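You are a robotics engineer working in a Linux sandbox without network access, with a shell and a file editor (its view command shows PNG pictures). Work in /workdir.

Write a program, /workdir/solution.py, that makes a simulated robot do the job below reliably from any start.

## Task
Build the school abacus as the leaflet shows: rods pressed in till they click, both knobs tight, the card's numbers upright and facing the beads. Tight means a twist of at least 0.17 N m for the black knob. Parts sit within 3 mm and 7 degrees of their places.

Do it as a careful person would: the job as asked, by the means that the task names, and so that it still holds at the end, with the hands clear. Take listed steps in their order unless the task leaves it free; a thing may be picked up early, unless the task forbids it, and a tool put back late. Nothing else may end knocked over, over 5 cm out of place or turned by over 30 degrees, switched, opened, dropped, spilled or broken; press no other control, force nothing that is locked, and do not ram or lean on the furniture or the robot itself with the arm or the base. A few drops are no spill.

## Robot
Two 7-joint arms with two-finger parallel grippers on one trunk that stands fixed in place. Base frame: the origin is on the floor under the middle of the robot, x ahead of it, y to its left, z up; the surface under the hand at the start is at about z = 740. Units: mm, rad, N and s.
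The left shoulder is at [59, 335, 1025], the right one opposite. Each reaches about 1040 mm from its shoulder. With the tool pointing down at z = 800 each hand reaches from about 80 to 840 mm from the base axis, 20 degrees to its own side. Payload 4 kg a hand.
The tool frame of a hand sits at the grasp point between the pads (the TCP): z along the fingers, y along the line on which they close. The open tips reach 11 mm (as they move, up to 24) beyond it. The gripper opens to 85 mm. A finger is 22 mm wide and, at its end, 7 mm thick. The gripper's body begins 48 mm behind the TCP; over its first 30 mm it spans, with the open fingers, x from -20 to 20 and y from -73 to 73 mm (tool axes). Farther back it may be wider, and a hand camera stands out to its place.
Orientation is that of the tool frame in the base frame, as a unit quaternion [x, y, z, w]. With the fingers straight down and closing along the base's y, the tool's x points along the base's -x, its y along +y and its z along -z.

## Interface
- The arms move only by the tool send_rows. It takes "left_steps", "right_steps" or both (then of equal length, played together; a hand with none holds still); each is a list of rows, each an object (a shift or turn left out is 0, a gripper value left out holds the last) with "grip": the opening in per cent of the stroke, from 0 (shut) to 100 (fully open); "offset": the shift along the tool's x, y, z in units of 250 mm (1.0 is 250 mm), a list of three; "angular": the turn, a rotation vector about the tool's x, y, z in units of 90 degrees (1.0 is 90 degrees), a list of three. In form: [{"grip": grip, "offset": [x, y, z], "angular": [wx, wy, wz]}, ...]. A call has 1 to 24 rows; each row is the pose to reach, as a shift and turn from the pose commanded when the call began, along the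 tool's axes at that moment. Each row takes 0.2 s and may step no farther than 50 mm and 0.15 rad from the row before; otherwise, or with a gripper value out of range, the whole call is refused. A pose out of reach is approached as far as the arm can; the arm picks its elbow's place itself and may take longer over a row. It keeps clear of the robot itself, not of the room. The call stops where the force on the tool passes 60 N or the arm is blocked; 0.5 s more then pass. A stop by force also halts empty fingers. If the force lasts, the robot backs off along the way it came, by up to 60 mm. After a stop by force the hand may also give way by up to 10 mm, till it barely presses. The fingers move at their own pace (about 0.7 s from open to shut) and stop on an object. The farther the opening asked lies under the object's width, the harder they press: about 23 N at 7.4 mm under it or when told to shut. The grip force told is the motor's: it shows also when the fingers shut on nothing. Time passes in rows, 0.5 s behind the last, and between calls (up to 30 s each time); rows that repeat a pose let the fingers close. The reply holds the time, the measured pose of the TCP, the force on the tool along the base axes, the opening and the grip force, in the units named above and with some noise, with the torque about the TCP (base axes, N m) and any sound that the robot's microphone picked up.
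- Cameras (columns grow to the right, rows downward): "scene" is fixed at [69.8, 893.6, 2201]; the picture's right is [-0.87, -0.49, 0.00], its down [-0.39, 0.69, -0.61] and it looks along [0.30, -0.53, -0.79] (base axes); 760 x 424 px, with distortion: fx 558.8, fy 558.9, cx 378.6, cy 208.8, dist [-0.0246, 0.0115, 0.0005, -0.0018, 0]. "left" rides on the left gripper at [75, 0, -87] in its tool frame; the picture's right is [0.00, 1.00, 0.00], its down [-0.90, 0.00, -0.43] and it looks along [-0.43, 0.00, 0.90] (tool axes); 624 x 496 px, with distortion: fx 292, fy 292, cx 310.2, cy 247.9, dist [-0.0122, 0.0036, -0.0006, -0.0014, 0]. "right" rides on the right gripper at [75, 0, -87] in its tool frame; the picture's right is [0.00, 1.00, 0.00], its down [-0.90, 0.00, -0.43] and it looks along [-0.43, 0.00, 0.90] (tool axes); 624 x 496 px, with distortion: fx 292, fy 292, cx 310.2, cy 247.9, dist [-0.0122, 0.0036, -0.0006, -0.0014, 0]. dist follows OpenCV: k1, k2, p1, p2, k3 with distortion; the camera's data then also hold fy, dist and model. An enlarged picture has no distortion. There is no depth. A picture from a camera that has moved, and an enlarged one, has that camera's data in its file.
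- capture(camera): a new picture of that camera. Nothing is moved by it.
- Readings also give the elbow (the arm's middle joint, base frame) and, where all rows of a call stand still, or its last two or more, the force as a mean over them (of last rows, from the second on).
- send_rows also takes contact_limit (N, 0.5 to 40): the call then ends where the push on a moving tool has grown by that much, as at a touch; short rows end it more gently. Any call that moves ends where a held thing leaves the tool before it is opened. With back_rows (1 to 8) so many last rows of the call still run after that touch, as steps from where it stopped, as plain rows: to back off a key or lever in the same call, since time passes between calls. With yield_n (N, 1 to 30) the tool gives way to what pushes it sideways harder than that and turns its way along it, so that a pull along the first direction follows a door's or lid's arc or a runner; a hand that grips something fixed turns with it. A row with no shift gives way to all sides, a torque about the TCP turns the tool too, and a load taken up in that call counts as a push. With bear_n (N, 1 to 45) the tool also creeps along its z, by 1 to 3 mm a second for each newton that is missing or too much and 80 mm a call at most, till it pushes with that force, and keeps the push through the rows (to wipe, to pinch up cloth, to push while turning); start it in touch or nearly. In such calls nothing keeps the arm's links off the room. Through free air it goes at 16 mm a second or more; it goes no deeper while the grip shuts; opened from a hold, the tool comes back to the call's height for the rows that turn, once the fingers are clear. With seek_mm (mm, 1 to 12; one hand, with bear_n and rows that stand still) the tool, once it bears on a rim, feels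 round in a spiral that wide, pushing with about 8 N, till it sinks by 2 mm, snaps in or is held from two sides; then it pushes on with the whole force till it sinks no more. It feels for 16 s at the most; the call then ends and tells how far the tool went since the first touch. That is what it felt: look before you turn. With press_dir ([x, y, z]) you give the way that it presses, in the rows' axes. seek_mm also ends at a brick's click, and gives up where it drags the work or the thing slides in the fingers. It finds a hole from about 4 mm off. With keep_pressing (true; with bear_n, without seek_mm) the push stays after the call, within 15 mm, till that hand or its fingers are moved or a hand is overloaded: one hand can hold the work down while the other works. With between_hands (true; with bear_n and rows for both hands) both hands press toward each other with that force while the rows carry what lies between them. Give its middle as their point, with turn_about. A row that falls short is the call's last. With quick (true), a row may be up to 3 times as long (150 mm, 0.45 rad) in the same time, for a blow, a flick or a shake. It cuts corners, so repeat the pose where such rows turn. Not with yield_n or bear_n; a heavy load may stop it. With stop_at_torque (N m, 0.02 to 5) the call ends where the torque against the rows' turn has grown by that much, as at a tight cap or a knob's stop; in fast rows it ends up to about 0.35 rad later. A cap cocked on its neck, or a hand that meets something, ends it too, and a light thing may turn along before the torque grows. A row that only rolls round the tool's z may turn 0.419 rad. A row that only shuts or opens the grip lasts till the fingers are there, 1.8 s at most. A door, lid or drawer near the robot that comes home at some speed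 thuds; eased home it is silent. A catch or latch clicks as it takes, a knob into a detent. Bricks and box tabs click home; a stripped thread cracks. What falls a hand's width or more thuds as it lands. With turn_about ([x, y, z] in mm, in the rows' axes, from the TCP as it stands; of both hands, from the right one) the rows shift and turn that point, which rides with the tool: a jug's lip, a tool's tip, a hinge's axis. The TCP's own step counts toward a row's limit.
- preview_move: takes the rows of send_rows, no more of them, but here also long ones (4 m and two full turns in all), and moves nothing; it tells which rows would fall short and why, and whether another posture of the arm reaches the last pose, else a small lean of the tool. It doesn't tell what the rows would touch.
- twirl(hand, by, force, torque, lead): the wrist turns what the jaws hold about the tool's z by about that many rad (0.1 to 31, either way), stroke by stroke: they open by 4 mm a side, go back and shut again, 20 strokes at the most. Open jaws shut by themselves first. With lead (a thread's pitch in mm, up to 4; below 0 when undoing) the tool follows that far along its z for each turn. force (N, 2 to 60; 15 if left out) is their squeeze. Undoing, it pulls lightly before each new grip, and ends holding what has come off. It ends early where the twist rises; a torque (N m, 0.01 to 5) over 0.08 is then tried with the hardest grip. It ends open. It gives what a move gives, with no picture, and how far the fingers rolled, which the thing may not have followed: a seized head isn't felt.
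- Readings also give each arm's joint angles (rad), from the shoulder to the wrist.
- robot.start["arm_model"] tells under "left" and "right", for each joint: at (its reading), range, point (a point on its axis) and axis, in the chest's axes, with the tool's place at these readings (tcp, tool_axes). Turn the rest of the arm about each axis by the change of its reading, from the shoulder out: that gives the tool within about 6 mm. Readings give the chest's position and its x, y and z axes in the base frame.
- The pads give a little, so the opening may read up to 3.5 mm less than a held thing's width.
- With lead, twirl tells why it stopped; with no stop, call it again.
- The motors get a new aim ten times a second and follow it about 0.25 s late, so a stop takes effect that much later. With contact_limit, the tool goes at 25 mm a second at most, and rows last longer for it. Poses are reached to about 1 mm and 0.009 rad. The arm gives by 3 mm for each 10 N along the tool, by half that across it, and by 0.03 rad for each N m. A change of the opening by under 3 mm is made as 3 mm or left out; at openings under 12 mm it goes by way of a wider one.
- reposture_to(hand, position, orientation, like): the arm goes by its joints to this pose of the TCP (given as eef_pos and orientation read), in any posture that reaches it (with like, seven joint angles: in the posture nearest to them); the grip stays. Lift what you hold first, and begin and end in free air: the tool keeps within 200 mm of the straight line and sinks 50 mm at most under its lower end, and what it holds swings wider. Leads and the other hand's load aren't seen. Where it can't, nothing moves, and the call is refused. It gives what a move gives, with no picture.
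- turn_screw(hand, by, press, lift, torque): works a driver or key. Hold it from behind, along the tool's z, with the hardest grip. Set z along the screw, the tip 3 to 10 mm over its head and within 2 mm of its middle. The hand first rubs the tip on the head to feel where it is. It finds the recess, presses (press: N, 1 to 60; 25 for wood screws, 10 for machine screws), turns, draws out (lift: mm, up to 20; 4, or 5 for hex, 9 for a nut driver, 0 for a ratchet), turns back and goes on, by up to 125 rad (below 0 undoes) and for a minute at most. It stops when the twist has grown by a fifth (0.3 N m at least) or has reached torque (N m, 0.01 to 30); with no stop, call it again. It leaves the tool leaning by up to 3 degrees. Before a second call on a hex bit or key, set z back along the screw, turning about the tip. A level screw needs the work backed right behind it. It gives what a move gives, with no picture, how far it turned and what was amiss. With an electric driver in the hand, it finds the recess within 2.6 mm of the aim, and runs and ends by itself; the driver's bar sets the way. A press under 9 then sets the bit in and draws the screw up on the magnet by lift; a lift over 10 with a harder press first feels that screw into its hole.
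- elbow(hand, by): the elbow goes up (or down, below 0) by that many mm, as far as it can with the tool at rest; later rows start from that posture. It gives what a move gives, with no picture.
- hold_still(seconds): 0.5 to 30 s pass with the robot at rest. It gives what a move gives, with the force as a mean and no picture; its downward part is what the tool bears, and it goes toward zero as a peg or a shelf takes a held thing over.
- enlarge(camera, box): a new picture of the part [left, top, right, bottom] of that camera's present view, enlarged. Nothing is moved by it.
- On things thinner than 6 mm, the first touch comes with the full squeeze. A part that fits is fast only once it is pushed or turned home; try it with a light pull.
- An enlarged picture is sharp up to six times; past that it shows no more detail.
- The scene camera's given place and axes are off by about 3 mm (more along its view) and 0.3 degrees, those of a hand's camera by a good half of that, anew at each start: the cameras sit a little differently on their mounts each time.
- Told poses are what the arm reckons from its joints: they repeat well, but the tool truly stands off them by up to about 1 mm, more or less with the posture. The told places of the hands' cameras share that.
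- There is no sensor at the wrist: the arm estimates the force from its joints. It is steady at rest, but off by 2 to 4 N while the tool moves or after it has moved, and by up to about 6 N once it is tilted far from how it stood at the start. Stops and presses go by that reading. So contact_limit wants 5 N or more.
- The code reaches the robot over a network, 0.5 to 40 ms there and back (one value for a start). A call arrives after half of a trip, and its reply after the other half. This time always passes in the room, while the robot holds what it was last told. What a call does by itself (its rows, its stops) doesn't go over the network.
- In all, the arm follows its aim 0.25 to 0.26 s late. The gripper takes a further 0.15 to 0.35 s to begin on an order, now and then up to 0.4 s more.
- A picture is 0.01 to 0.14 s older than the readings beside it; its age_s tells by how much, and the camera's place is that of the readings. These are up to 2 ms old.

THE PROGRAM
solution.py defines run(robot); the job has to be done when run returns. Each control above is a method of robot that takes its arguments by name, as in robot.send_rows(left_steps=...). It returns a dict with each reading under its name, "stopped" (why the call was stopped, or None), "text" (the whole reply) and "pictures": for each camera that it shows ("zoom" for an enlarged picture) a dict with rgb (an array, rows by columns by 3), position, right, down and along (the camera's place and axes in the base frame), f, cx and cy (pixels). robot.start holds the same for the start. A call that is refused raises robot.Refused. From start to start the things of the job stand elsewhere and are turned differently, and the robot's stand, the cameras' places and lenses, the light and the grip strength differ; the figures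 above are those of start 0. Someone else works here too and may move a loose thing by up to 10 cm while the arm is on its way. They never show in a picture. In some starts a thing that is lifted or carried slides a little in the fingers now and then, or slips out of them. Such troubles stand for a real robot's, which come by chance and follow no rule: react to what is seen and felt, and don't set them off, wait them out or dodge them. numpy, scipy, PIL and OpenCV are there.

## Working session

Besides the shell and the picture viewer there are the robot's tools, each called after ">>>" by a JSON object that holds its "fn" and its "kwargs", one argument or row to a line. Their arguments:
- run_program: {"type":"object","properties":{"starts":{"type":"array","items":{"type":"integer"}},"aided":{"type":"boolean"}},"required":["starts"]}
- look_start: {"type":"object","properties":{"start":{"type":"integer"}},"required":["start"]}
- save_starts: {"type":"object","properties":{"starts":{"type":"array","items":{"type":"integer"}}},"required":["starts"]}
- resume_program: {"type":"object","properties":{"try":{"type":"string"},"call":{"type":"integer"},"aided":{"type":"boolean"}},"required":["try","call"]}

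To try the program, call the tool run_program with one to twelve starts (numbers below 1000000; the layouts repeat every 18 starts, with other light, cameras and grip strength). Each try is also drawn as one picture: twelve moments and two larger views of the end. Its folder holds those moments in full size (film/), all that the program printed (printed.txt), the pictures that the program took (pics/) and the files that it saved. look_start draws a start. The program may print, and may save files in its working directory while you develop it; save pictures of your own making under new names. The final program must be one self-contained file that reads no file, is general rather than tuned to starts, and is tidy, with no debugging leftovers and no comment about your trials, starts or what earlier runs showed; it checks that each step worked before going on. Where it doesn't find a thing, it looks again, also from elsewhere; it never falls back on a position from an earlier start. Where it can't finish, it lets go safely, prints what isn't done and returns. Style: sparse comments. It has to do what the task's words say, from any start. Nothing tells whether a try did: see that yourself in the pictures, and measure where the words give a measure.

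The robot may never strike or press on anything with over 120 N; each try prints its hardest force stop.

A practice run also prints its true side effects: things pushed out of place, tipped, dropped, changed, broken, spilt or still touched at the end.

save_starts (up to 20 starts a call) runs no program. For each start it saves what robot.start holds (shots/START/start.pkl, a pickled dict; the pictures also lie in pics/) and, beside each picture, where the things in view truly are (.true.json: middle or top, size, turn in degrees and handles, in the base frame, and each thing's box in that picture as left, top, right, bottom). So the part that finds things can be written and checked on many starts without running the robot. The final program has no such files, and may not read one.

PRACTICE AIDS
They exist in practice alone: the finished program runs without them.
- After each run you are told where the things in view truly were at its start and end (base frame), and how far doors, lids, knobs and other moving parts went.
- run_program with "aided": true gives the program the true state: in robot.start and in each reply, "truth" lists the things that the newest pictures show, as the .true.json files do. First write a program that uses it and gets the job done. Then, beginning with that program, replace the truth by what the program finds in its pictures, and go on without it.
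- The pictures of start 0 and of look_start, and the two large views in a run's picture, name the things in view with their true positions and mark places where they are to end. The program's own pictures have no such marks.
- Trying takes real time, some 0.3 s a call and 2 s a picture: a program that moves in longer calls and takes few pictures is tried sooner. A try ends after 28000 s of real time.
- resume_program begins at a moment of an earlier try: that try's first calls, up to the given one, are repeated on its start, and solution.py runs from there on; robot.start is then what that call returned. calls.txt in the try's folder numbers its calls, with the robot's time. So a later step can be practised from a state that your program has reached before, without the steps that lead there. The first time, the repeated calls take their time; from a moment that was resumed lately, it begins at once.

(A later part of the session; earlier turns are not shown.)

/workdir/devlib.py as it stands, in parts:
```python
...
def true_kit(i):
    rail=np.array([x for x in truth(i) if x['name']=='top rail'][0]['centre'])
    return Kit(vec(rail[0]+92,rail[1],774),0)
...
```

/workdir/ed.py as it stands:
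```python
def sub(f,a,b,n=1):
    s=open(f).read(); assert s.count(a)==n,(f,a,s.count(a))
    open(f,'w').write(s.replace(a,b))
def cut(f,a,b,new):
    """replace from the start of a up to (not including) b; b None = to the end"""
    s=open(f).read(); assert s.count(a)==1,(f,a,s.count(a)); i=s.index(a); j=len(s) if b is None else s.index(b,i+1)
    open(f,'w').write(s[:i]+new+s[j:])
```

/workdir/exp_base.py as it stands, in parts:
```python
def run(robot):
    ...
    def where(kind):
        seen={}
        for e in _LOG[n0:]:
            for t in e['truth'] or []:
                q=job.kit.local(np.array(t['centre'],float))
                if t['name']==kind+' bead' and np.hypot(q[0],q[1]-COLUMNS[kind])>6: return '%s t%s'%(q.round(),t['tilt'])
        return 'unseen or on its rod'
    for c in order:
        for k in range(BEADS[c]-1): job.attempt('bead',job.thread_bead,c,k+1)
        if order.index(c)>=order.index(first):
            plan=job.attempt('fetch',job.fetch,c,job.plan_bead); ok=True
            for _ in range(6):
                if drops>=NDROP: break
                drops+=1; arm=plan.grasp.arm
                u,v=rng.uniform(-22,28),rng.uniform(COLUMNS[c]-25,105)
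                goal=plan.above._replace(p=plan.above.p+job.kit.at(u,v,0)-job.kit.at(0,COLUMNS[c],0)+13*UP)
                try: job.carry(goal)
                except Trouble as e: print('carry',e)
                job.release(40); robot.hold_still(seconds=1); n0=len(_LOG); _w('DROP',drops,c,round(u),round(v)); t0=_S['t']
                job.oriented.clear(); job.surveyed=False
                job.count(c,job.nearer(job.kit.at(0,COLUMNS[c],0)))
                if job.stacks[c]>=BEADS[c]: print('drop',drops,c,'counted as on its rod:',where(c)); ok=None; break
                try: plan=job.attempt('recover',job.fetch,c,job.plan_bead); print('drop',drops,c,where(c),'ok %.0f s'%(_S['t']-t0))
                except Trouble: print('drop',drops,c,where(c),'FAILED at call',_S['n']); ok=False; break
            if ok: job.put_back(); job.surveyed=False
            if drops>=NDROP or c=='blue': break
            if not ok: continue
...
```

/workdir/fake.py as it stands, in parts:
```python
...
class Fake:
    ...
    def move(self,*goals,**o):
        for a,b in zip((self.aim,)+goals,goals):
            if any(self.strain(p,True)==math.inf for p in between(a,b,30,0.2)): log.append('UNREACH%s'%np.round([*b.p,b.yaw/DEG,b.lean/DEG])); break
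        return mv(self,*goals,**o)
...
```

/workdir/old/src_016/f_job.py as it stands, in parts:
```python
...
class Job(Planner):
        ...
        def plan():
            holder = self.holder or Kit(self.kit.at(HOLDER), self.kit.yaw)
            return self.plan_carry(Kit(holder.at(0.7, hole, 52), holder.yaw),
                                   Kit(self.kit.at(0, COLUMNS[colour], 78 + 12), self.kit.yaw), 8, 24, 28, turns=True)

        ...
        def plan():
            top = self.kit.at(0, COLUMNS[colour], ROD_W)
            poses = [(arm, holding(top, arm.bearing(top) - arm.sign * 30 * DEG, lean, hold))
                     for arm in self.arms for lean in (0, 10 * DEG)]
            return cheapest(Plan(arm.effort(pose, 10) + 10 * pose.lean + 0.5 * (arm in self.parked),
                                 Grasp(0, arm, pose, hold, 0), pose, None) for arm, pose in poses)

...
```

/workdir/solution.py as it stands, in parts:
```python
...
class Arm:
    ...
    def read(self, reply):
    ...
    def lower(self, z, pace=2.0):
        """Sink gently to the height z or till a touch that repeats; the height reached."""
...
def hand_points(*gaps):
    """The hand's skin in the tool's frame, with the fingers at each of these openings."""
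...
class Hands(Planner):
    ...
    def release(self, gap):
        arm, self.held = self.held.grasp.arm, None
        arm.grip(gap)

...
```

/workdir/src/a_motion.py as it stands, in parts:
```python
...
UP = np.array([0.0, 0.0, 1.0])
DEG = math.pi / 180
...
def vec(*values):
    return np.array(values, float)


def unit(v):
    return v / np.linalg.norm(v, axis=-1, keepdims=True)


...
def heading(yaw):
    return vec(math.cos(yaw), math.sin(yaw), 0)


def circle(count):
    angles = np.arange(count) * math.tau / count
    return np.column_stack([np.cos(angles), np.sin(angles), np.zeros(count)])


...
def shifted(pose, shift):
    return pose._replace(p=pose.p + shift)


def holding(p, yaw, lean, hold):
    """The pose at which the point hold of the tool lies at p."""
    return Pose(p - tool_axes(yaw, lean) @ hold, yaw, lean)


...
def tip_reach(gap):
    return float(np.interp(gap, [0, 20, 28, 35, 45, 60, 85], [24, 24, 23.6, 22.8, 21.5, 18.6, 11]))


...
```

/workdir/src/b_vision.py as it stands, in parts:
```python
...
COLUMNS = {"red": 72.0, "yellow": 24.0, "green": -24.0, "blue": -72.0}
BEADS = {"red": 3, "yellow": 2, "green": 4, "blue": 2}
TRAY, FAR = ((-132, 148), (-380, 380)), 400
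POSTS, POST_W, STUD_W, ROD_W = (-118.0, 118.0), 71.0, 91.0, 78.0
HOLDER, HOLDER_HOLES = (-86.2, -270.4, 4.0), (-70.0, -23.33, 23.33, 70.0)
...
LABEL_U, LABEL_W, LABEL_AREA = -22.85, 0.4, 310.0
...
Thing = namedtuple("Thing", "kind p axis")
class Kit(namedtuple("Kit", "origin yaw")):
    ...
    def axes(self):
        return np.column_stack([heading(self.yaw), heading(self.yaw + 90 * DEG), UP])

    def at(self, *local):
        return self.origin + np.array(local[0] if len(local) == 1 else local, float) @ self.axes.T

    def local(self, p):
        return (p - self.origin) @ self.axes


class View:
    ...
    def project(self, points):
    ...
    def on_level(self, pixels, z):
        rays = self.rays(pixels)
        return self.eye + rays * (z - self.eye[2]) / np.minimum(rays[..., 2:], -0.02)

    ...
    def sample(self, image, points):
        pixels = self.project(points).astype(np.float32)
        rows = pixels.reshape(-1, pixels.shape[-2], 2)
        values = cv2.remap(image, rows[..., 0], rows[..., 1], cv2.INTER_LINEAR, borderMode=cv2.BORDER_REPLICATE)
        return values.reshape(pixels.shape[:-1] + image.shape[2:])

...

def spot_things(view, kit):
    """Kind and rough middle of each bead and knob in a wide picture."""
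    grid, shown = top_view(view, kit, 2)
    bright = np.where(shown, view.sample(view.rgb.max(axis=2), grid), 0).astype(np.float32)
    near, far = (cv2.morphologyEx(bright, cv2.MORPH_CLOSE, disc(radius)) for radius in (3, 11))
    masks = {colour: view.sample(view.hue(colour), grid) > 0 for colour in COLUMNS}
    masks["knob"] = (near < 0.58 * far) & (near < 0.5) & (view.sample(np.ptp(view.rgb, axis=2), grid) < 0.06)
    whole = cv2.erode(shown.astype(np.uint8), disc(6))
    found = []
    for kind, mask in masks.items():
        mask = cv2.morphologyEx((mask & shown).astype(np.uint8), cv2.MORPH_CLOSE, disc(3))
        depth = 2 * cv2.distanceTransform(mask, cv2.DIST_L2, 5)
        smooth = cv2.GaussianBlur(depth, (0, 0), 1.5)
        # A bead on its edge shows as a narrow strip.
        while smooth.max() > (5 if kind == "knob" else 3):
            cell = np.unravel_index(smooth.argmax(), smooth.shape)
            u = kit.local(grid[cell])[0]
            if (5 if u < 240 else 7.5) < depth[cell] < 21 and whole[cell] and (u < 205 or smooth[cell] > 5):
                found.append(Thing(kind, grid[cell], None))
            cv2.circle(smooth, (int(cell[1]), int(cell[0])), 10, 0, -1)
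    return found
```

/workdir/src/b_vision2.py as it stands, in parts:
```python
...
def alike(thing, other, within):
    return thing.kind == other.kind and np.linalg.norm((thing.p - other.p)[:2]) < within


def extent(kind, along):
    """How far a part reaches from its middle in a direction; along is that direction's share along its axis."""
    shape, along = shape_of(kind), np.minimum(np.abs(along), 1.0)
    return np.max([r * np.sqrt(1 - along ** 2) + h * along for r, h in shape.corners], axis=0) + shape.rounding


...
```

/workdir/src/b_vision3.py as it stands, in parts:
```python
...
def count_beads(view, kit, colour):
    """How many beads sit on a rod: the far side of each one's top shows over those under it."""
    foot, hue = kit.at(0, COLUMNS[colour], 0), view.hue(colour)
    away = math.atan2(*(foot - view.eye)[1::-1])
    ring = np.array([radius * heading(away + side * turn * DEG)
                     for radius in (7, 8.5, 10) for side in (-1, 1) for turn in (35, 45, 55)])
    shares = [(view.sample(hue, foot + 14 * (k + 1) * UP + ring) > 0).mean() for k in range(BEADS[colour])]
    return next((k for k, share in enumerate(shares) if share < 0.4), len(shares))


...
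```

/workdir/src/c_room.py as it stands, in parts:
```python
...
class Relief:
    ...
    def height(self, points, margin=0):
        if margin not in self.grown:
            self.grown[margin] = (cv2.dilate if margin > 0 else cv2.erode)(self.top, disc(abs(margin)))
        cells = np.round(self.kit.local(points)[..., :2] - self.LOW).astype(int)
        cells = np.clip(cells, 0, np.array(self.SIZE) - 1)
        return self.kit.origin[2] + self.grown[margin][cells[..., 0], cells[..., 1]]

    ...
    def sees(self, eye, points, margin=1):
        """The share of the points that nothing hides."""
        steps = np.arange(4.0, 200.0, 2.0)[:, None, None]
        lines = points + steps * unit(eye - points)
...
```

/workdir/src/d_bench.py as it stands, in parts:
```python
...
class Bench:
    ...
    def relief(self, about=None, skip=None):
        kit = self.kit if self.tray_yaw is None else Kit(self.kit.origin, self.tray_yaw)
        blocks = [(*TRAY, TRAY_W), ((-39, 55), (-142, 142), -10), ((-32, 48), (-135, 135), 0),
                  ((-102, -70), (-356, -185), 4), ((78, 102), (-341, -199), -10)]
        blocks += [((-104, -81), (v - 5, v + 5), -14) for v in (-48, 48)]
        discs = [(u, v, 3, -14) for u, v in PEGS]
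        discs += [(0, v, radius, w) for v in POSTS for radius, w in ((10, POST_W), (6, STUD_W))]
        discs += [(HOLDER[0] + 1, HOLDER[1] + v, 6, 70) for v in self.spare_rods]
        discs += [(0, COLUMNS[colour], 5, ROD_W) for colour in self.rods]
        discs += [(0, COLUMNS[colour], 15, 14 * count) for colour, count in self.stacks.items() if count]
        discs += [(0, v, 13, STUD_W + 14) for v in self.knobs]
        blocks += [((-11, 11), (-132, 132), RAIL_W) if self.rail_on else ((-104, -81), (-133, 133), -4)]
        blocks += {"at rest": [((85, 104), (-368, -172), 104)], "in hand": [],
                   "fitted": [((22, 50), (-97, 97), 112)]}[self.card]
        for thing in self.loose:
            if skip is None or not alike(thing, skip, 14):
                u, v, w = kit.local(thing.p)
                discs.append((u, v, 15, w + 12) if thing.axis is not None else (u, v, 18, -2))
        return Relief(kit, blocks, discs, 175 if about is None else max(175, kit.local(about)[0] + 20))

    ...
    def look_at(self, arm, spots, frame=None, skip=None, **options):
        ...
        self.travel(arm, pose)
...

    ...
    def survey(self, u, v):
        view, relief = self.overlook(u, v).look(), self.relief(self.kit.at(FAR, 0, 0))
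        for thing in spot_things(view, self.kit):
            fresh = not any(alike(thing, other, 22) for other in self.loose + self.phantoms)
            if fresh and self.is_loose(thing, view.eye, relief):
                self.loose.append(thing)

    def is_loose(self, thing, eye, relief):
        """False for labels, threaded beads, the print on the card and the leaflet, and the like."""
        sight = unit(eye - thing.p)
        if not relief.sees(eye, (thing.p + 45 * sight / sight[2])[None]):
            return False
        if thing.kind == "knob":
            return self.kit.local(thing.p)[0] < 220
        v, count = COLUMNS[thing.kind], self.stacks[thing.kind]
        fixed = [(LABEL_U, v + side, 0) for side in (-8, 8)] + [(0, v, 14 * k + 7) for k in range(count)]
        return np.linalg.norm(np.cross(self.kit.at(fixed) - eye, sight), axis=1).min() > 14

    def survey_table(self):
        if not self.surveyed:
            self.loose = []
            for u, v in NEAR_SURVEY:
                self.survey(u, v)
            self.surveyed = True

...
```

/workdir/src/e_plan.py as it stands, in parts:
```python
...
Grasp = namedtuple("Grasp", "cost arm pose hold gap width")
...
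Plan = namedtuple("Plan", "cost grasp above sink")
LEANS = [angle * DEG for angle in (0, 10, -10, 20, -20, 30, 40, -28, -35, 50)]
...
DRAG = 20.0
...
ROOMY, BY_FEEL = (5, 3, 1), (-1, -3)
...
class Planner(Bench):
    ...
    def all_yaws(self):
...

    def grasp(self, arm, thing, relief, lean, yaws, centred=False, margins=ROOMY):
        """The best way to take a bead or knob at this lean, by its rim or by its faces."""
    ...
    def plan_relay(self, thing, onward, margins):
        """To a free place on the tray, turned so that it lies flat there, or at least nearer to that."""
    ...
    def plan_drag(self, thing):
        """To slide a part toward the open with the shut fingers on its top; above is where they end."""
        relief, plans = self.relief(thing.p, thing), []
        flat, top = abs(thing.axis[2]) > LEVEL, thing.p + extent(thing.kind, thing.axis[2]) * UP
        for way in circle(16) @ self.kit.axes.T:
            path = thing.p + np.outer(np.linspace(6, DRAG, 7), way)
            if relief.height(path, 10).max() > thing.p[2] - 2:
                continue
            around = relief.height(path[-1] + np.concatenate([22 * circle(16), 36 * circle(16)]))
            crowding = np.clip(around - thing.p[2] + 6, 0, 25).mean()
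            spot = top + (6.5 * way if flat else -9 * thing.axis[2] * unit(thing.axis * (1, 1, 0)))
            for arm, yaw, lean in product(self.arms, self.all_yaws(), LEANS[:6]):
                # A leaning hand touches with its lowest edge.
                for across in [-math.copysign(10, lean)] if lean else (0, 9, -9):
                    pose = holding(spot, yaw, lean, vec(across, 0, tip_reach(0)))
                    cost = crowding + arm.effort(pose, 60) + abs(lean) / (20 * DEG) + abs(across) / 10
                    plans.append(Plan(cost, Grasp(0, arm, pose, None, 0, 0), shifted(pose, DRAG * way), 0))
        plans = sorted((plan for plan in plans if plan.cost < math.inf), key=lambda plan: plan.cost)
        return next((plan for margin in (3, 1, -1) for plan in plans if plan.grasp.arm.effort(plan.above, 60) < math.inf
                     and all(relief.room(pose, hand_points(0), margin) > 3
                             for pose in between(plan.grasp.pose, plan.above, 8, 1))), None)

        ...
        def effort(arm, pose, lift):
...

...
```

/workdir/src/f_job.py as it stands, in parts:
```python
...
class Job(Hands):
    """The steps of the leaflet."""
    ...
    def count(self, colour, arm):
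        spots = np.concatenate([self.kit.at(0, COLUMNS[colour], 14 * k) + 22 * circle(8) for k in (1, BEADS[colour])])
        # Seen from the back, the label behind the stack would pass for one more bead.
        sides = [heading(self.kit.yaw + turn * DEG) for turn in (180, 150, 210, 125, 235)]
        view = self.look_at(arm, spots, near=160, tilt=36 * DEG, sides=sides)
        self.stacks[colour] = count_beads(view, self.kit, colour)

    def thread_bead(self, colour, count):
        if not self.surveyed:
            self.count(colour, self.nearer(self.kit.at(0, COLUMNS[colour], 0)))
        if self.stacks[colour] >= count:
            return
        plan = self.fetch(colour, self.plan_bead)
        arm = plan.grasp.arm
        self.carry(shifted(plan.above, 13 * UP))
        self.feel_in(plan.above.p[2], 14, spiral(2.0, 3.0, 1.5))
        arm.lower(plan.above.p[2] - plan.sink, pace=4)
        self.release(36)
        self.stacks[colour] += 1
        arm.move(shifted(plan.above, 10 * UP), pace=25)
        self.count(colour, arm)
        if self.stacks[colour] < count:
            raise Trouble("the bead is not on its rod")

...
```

```bash
cd /workdir; python3 - <<'E'
from ed import *
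f='src/b_vision.py'
sub(f,'''TRAY, FAR = ((-132, 148), (-380, 380)), 400
''','''BASE, TRAY, FAR = ((-32, 48), (-135, 135)), ((-132, 148), (-380, 380)), 400
''')
sub(f,'''def spot_things(view, kit):
    """Kind and rough middle of each bead and knob in a wide picture."""
''','''def in_line(eye, p, points):
    """Whether the line of sight to p comes within a bead's radius of one of the points."""
    return any(np.linalg.norm(np.cross(point - eye, unit(p - eye))) < 14 for point in points)


def spot_things(view, kit):
    """Kind and rough middle of each bead and knob in a wide picture, as if it lay on the tray."""
''')
sub(f,'''        # A bead on its edge shows as a narrow strip.
        while smooth.max() > (5 if kind == "knob" else 3):
            cell = np.unravel_index(smooth.argmax(), smooth.shape)
            u = kit.local(grid[cell])[0]
            if (5 if u < 240 else 7.5) < depth[cell] < 21 and whole[cell] and (u < 205 or smooth[cell] > 5):
                found.append(Thing(kind, grid[cell], None))
''','''        label = [] if kind == "knob" else [kit.at(LABEL_U, COLUMNS[kind] + side, 0) for side in (-8, 8)]
        # A bead on its edge shows as a narrow strip.
        while smooth.max() > (5 if kind == "knob" else 3):
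            cell = np.unravel_index(smooth.argmax(), smooth.shape)
            u = kit.local(grid[cell])[0]
            least = 14 if in_line(view.eye, grid[cell], label) else 5 if u < 240 else 7.5
            if least < depth[cell] < 21 and whole[cell] and (u < 205 or smooth[cell] > 5):
                found.append(Thing(kind, grid[cell], None))
''')
f='src/b_vision3.py'
sub(f,'''    ring = np.array([radius * heading(away + side * turn * DEG)
                     for radius in (7, 8.5, 10) for side in (-1, 1) for turn in (35, 45, 55)])
    shares = [(view.sample(hue, foot + 14 * (k + 1) * UP + ring) > 0).mean() for k in range(BEADS[colour])]
''','''    arcs = np.array([[radius * heading(away + side * turn * DEG) for radius in (7, 8.5, 10) for turn in (35, 45, 55)]
                     for side in (-1, 1)])
    shares = [(view.sample(hue, foot + 14 * (k + 1) * UP + arcs) > 0).mean(axis=1).min() for k in range(BEADS[colour])]
''')
f='src/d_bench.py'
sub(f,"((-32, 48), (-135, 135), 0),","(*BASE, 0),")
cut(f,'''        for thing in spot_things(view, self.kit):
            fresh''','''    def survey_table''','''        for thing in spot_things(view, self.kit):
            if self.is_loose(thing, view.eye, relief):
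                raised = view.on_level(view.project(thing.p), self.kit.origin[2] + 7)
                if all(low < x < high for x, (low, high) in zip(self.kit.local(raised), BASE)):
                    thing = thing._replace(p=raised)
                if not any(alike(thing, other, 22) for other in self.loose + self.phantoms):
                    self.loose.append(thing)

    def is_loose(self, thing, eye, relief):
        """False for threaded beads, the print on the card and the leaflet, and the like."""
        sight = unit(eye - thing.p)
        if not relief.sees(eye, (thing.p + 45 * sight / sight[2])[None]):
            return False
        if thing.kind == "knob":
            return self.kit.local(thing.p)[0] < 220
        stack = [self.kit.at(0, COLUMNS[thing.kind], 14 * k + 7) for k in range(self.stacks[thing.kind])]
        return not in_line(eye, thing.p, stack)

''')
f='src/e_plan.py'
cut(f,'''        flat, top = abs(thing.axis[2])''','''        plans = sorted((plan for plan in plans if plan.cost < math.inf)''','''        top = thing.p + extent(thing.kind, thing.axis[2]) * UP - 12 * thing.axis[2] * thing.axis * (1, 1, 0)
        for way in circle(16) @ self.kit.axes.T:
            path = thing.p + np.outer(np.linspace(6, DRAG, 7), way)
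            if relief.height(path, 10).max() > thing.p[2] - 2:
                continue
            around = relief.height(path[-1] + np.concatenate([22 * circle(16), 36 * circle(16)]))
            crowding = np.clip(around - thing.p[2] + 6, 0, 25).mean()
            spot = top + 6.5 * abs(thing.axis[2]) * way
            for arm, yaw, lean in product(self.arms, self.all_yaws(), LEANS[:6]):
                # A leaning hand touches with its lowest edge.
                for across in [-math.copysign(10, lean)] if lean else (0, 9, -9):
                    hold = vec(across, 0, tip_reach(0))
                    pose = holding(spot, yaw, lean, hold)
                    cost = crowding + arm.effort(pose, 60) + abs(lean) / (20 * DEG) + abs(across) / 10
                    plans.append(Plan(cost, Grasp(0, arm, pose, hold, 0, 0), shifted(pose, DRAG * way), 0))
''')
f='src/f_job.py'
cut(f,'''        view = self.look_at(arm, spots, near=160, tilt=36 * DEG, sides=sides)''','''    def thread_bead''','''        poses, counts = [], []
        # So might a loose bead behind it, hence a second look where there are more than expected.
        while not counts or len(counts) < 2 and counts[0] > self.stacks[colour]:
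            view = self.look_at(arm, spots, near=160, tilt=36 * DEG, sides=sides, unlike=poses)
            counts.append(count_beads(view, self.kit, colour))
            poses.append(arm.aim)
        self.stacks[colour] = min(counts)

''')
E
awk 'length>120{print FILENAME": "FNR}' src/*.py
cat > t_wedge.py <<'E'
from fake import *
job=Job(Fake(141%18)); kit=job.kit=true_kit(141); job.rods=set(COLUMNS); job.spare_rods=(); job.stacks=dict(red=3,yellow=2,green=4,blue=1)
for p,t,a in (((13.4,2.9,12.9),52,-83),((14,46,7),0,0),((-13.4,2.9,12.9),52,83),((12,48,13),60,90),((0,-48,13.8),90,90),((0,0,13.8),90,90),((5,48,13.8),90,90)):
    th=Thing('blue',kit.at(p),math.cos(t*DEG)*UP+math.sin(t*DEG)*heading(a*DEG)); job.loose=[th]
    d=job.plan_drag(th); print(p,t,d and ((d.above.p-d.grasp.pose.p).round(),round(d.above.lean/DEG),round(d.above.yaw/DEG),d.grasp.hold), bool(job.plan_relay(th,job.plan_bead,ROOMY)), bool(job.plan_relay(th,job.plan_bead,BY_FEEL)))
E
python3 t_wedge.py
```

```text
(13.4, 2.9, 12.9) 52 (array([20.,  0.,  0.]), 0, 0, array([-9.,  0., 24.])) False False
(14, 46, 7) 0 (array([18.,  8.,  0.]), 0, 0, array([-9.,  0., 24.])) False False
(-13.4, 2.9, 12.9) 52 (array([-18.,   8.,   0.]), 0, 0, array([ 9.,  0., 24.])) False False
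(12, 48, 13) 60 (array([20.,  0.,  0.]), 0, 0, array([-9.,  0., 24.])) False True
(0, -48, 13.8) 90 None True True
(0, 0, 13.8) 90 None True True
(5, 48, 13.8) 90 None False True
```

```bash
cd /workdir; python3 - <<'E'
from ed import *
sub('exp_base.py',"""                job.release(40);""","""                if rng.random()<0.7:
                    room=job.relief().room(arm.aim,np.concatenate([hand_points(28,40),job.held.load]),2)
                    if room>6: arm.lower(arm.p[2]-room+3,pace=8)
                job.release(40); arm.move(goal,pace=25);""")
sub('exp_base.py',"u,v=rng.uniform(-22,28),rng.uniform(COLUMNS[c]-25,105)","u,v=rng.uniform(-24,30),rng.uniform(COLUMNS[c]-25,COLUMNS[c]+(40 if rng.random()<0.5 else 130)); v=min(v,105)")
sub('exp_base.py',"'%s t%s'%(q.round(),t['tilt'])","'%s t%s'%(q.round(),t['tilt'])")
E
(cat src/*.py; echo "NDROP=10"; cat exp_base.py trace.py) > solution.py; python3 -c "import ast;ast.parse(open('solution.py').read())"; timeout 500 python3 fake.py "[0,6]" | cut -c1-300
```

```text
0 [552. -60.] sim 668 cpu 35 calls 345 r0 r0 r0 r0 l0 [red [-141  125] tilt 51 down 0 c4.2 2s] r40(3) r0 [red [161 353] tilt 34 down 50 c4.2 1s] l20 l0 l0 l0 l0 l0 l0 l0 l0 l0 l0 [knob [-165 -425] tilt 180 down -35 c11.8 1s] r50 [knob [-100 -100] tilt 90 down -35 c3.2 1s] r50 r0 [knob [  49 -260] ti
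6 [602. 140.] sim 618 cpu 30 calls 321 l10 l10 l10 r10 l0 l0 l20 l0 l10 l0 l0 l20 [green [-144  227] tilt 90 down 0 c10.9 1s] l0(4) [green [90 60] tilt 90 down -20 c3.3 2s] l50 l0 l0 [blue [-143  185] tilt 45 down 0 c3.7 1s] r50 l0 l0 l0 [knob [ -10 -338] tilt 0 down -10 c1.1 1s] r-10 l0 r30(10)
```

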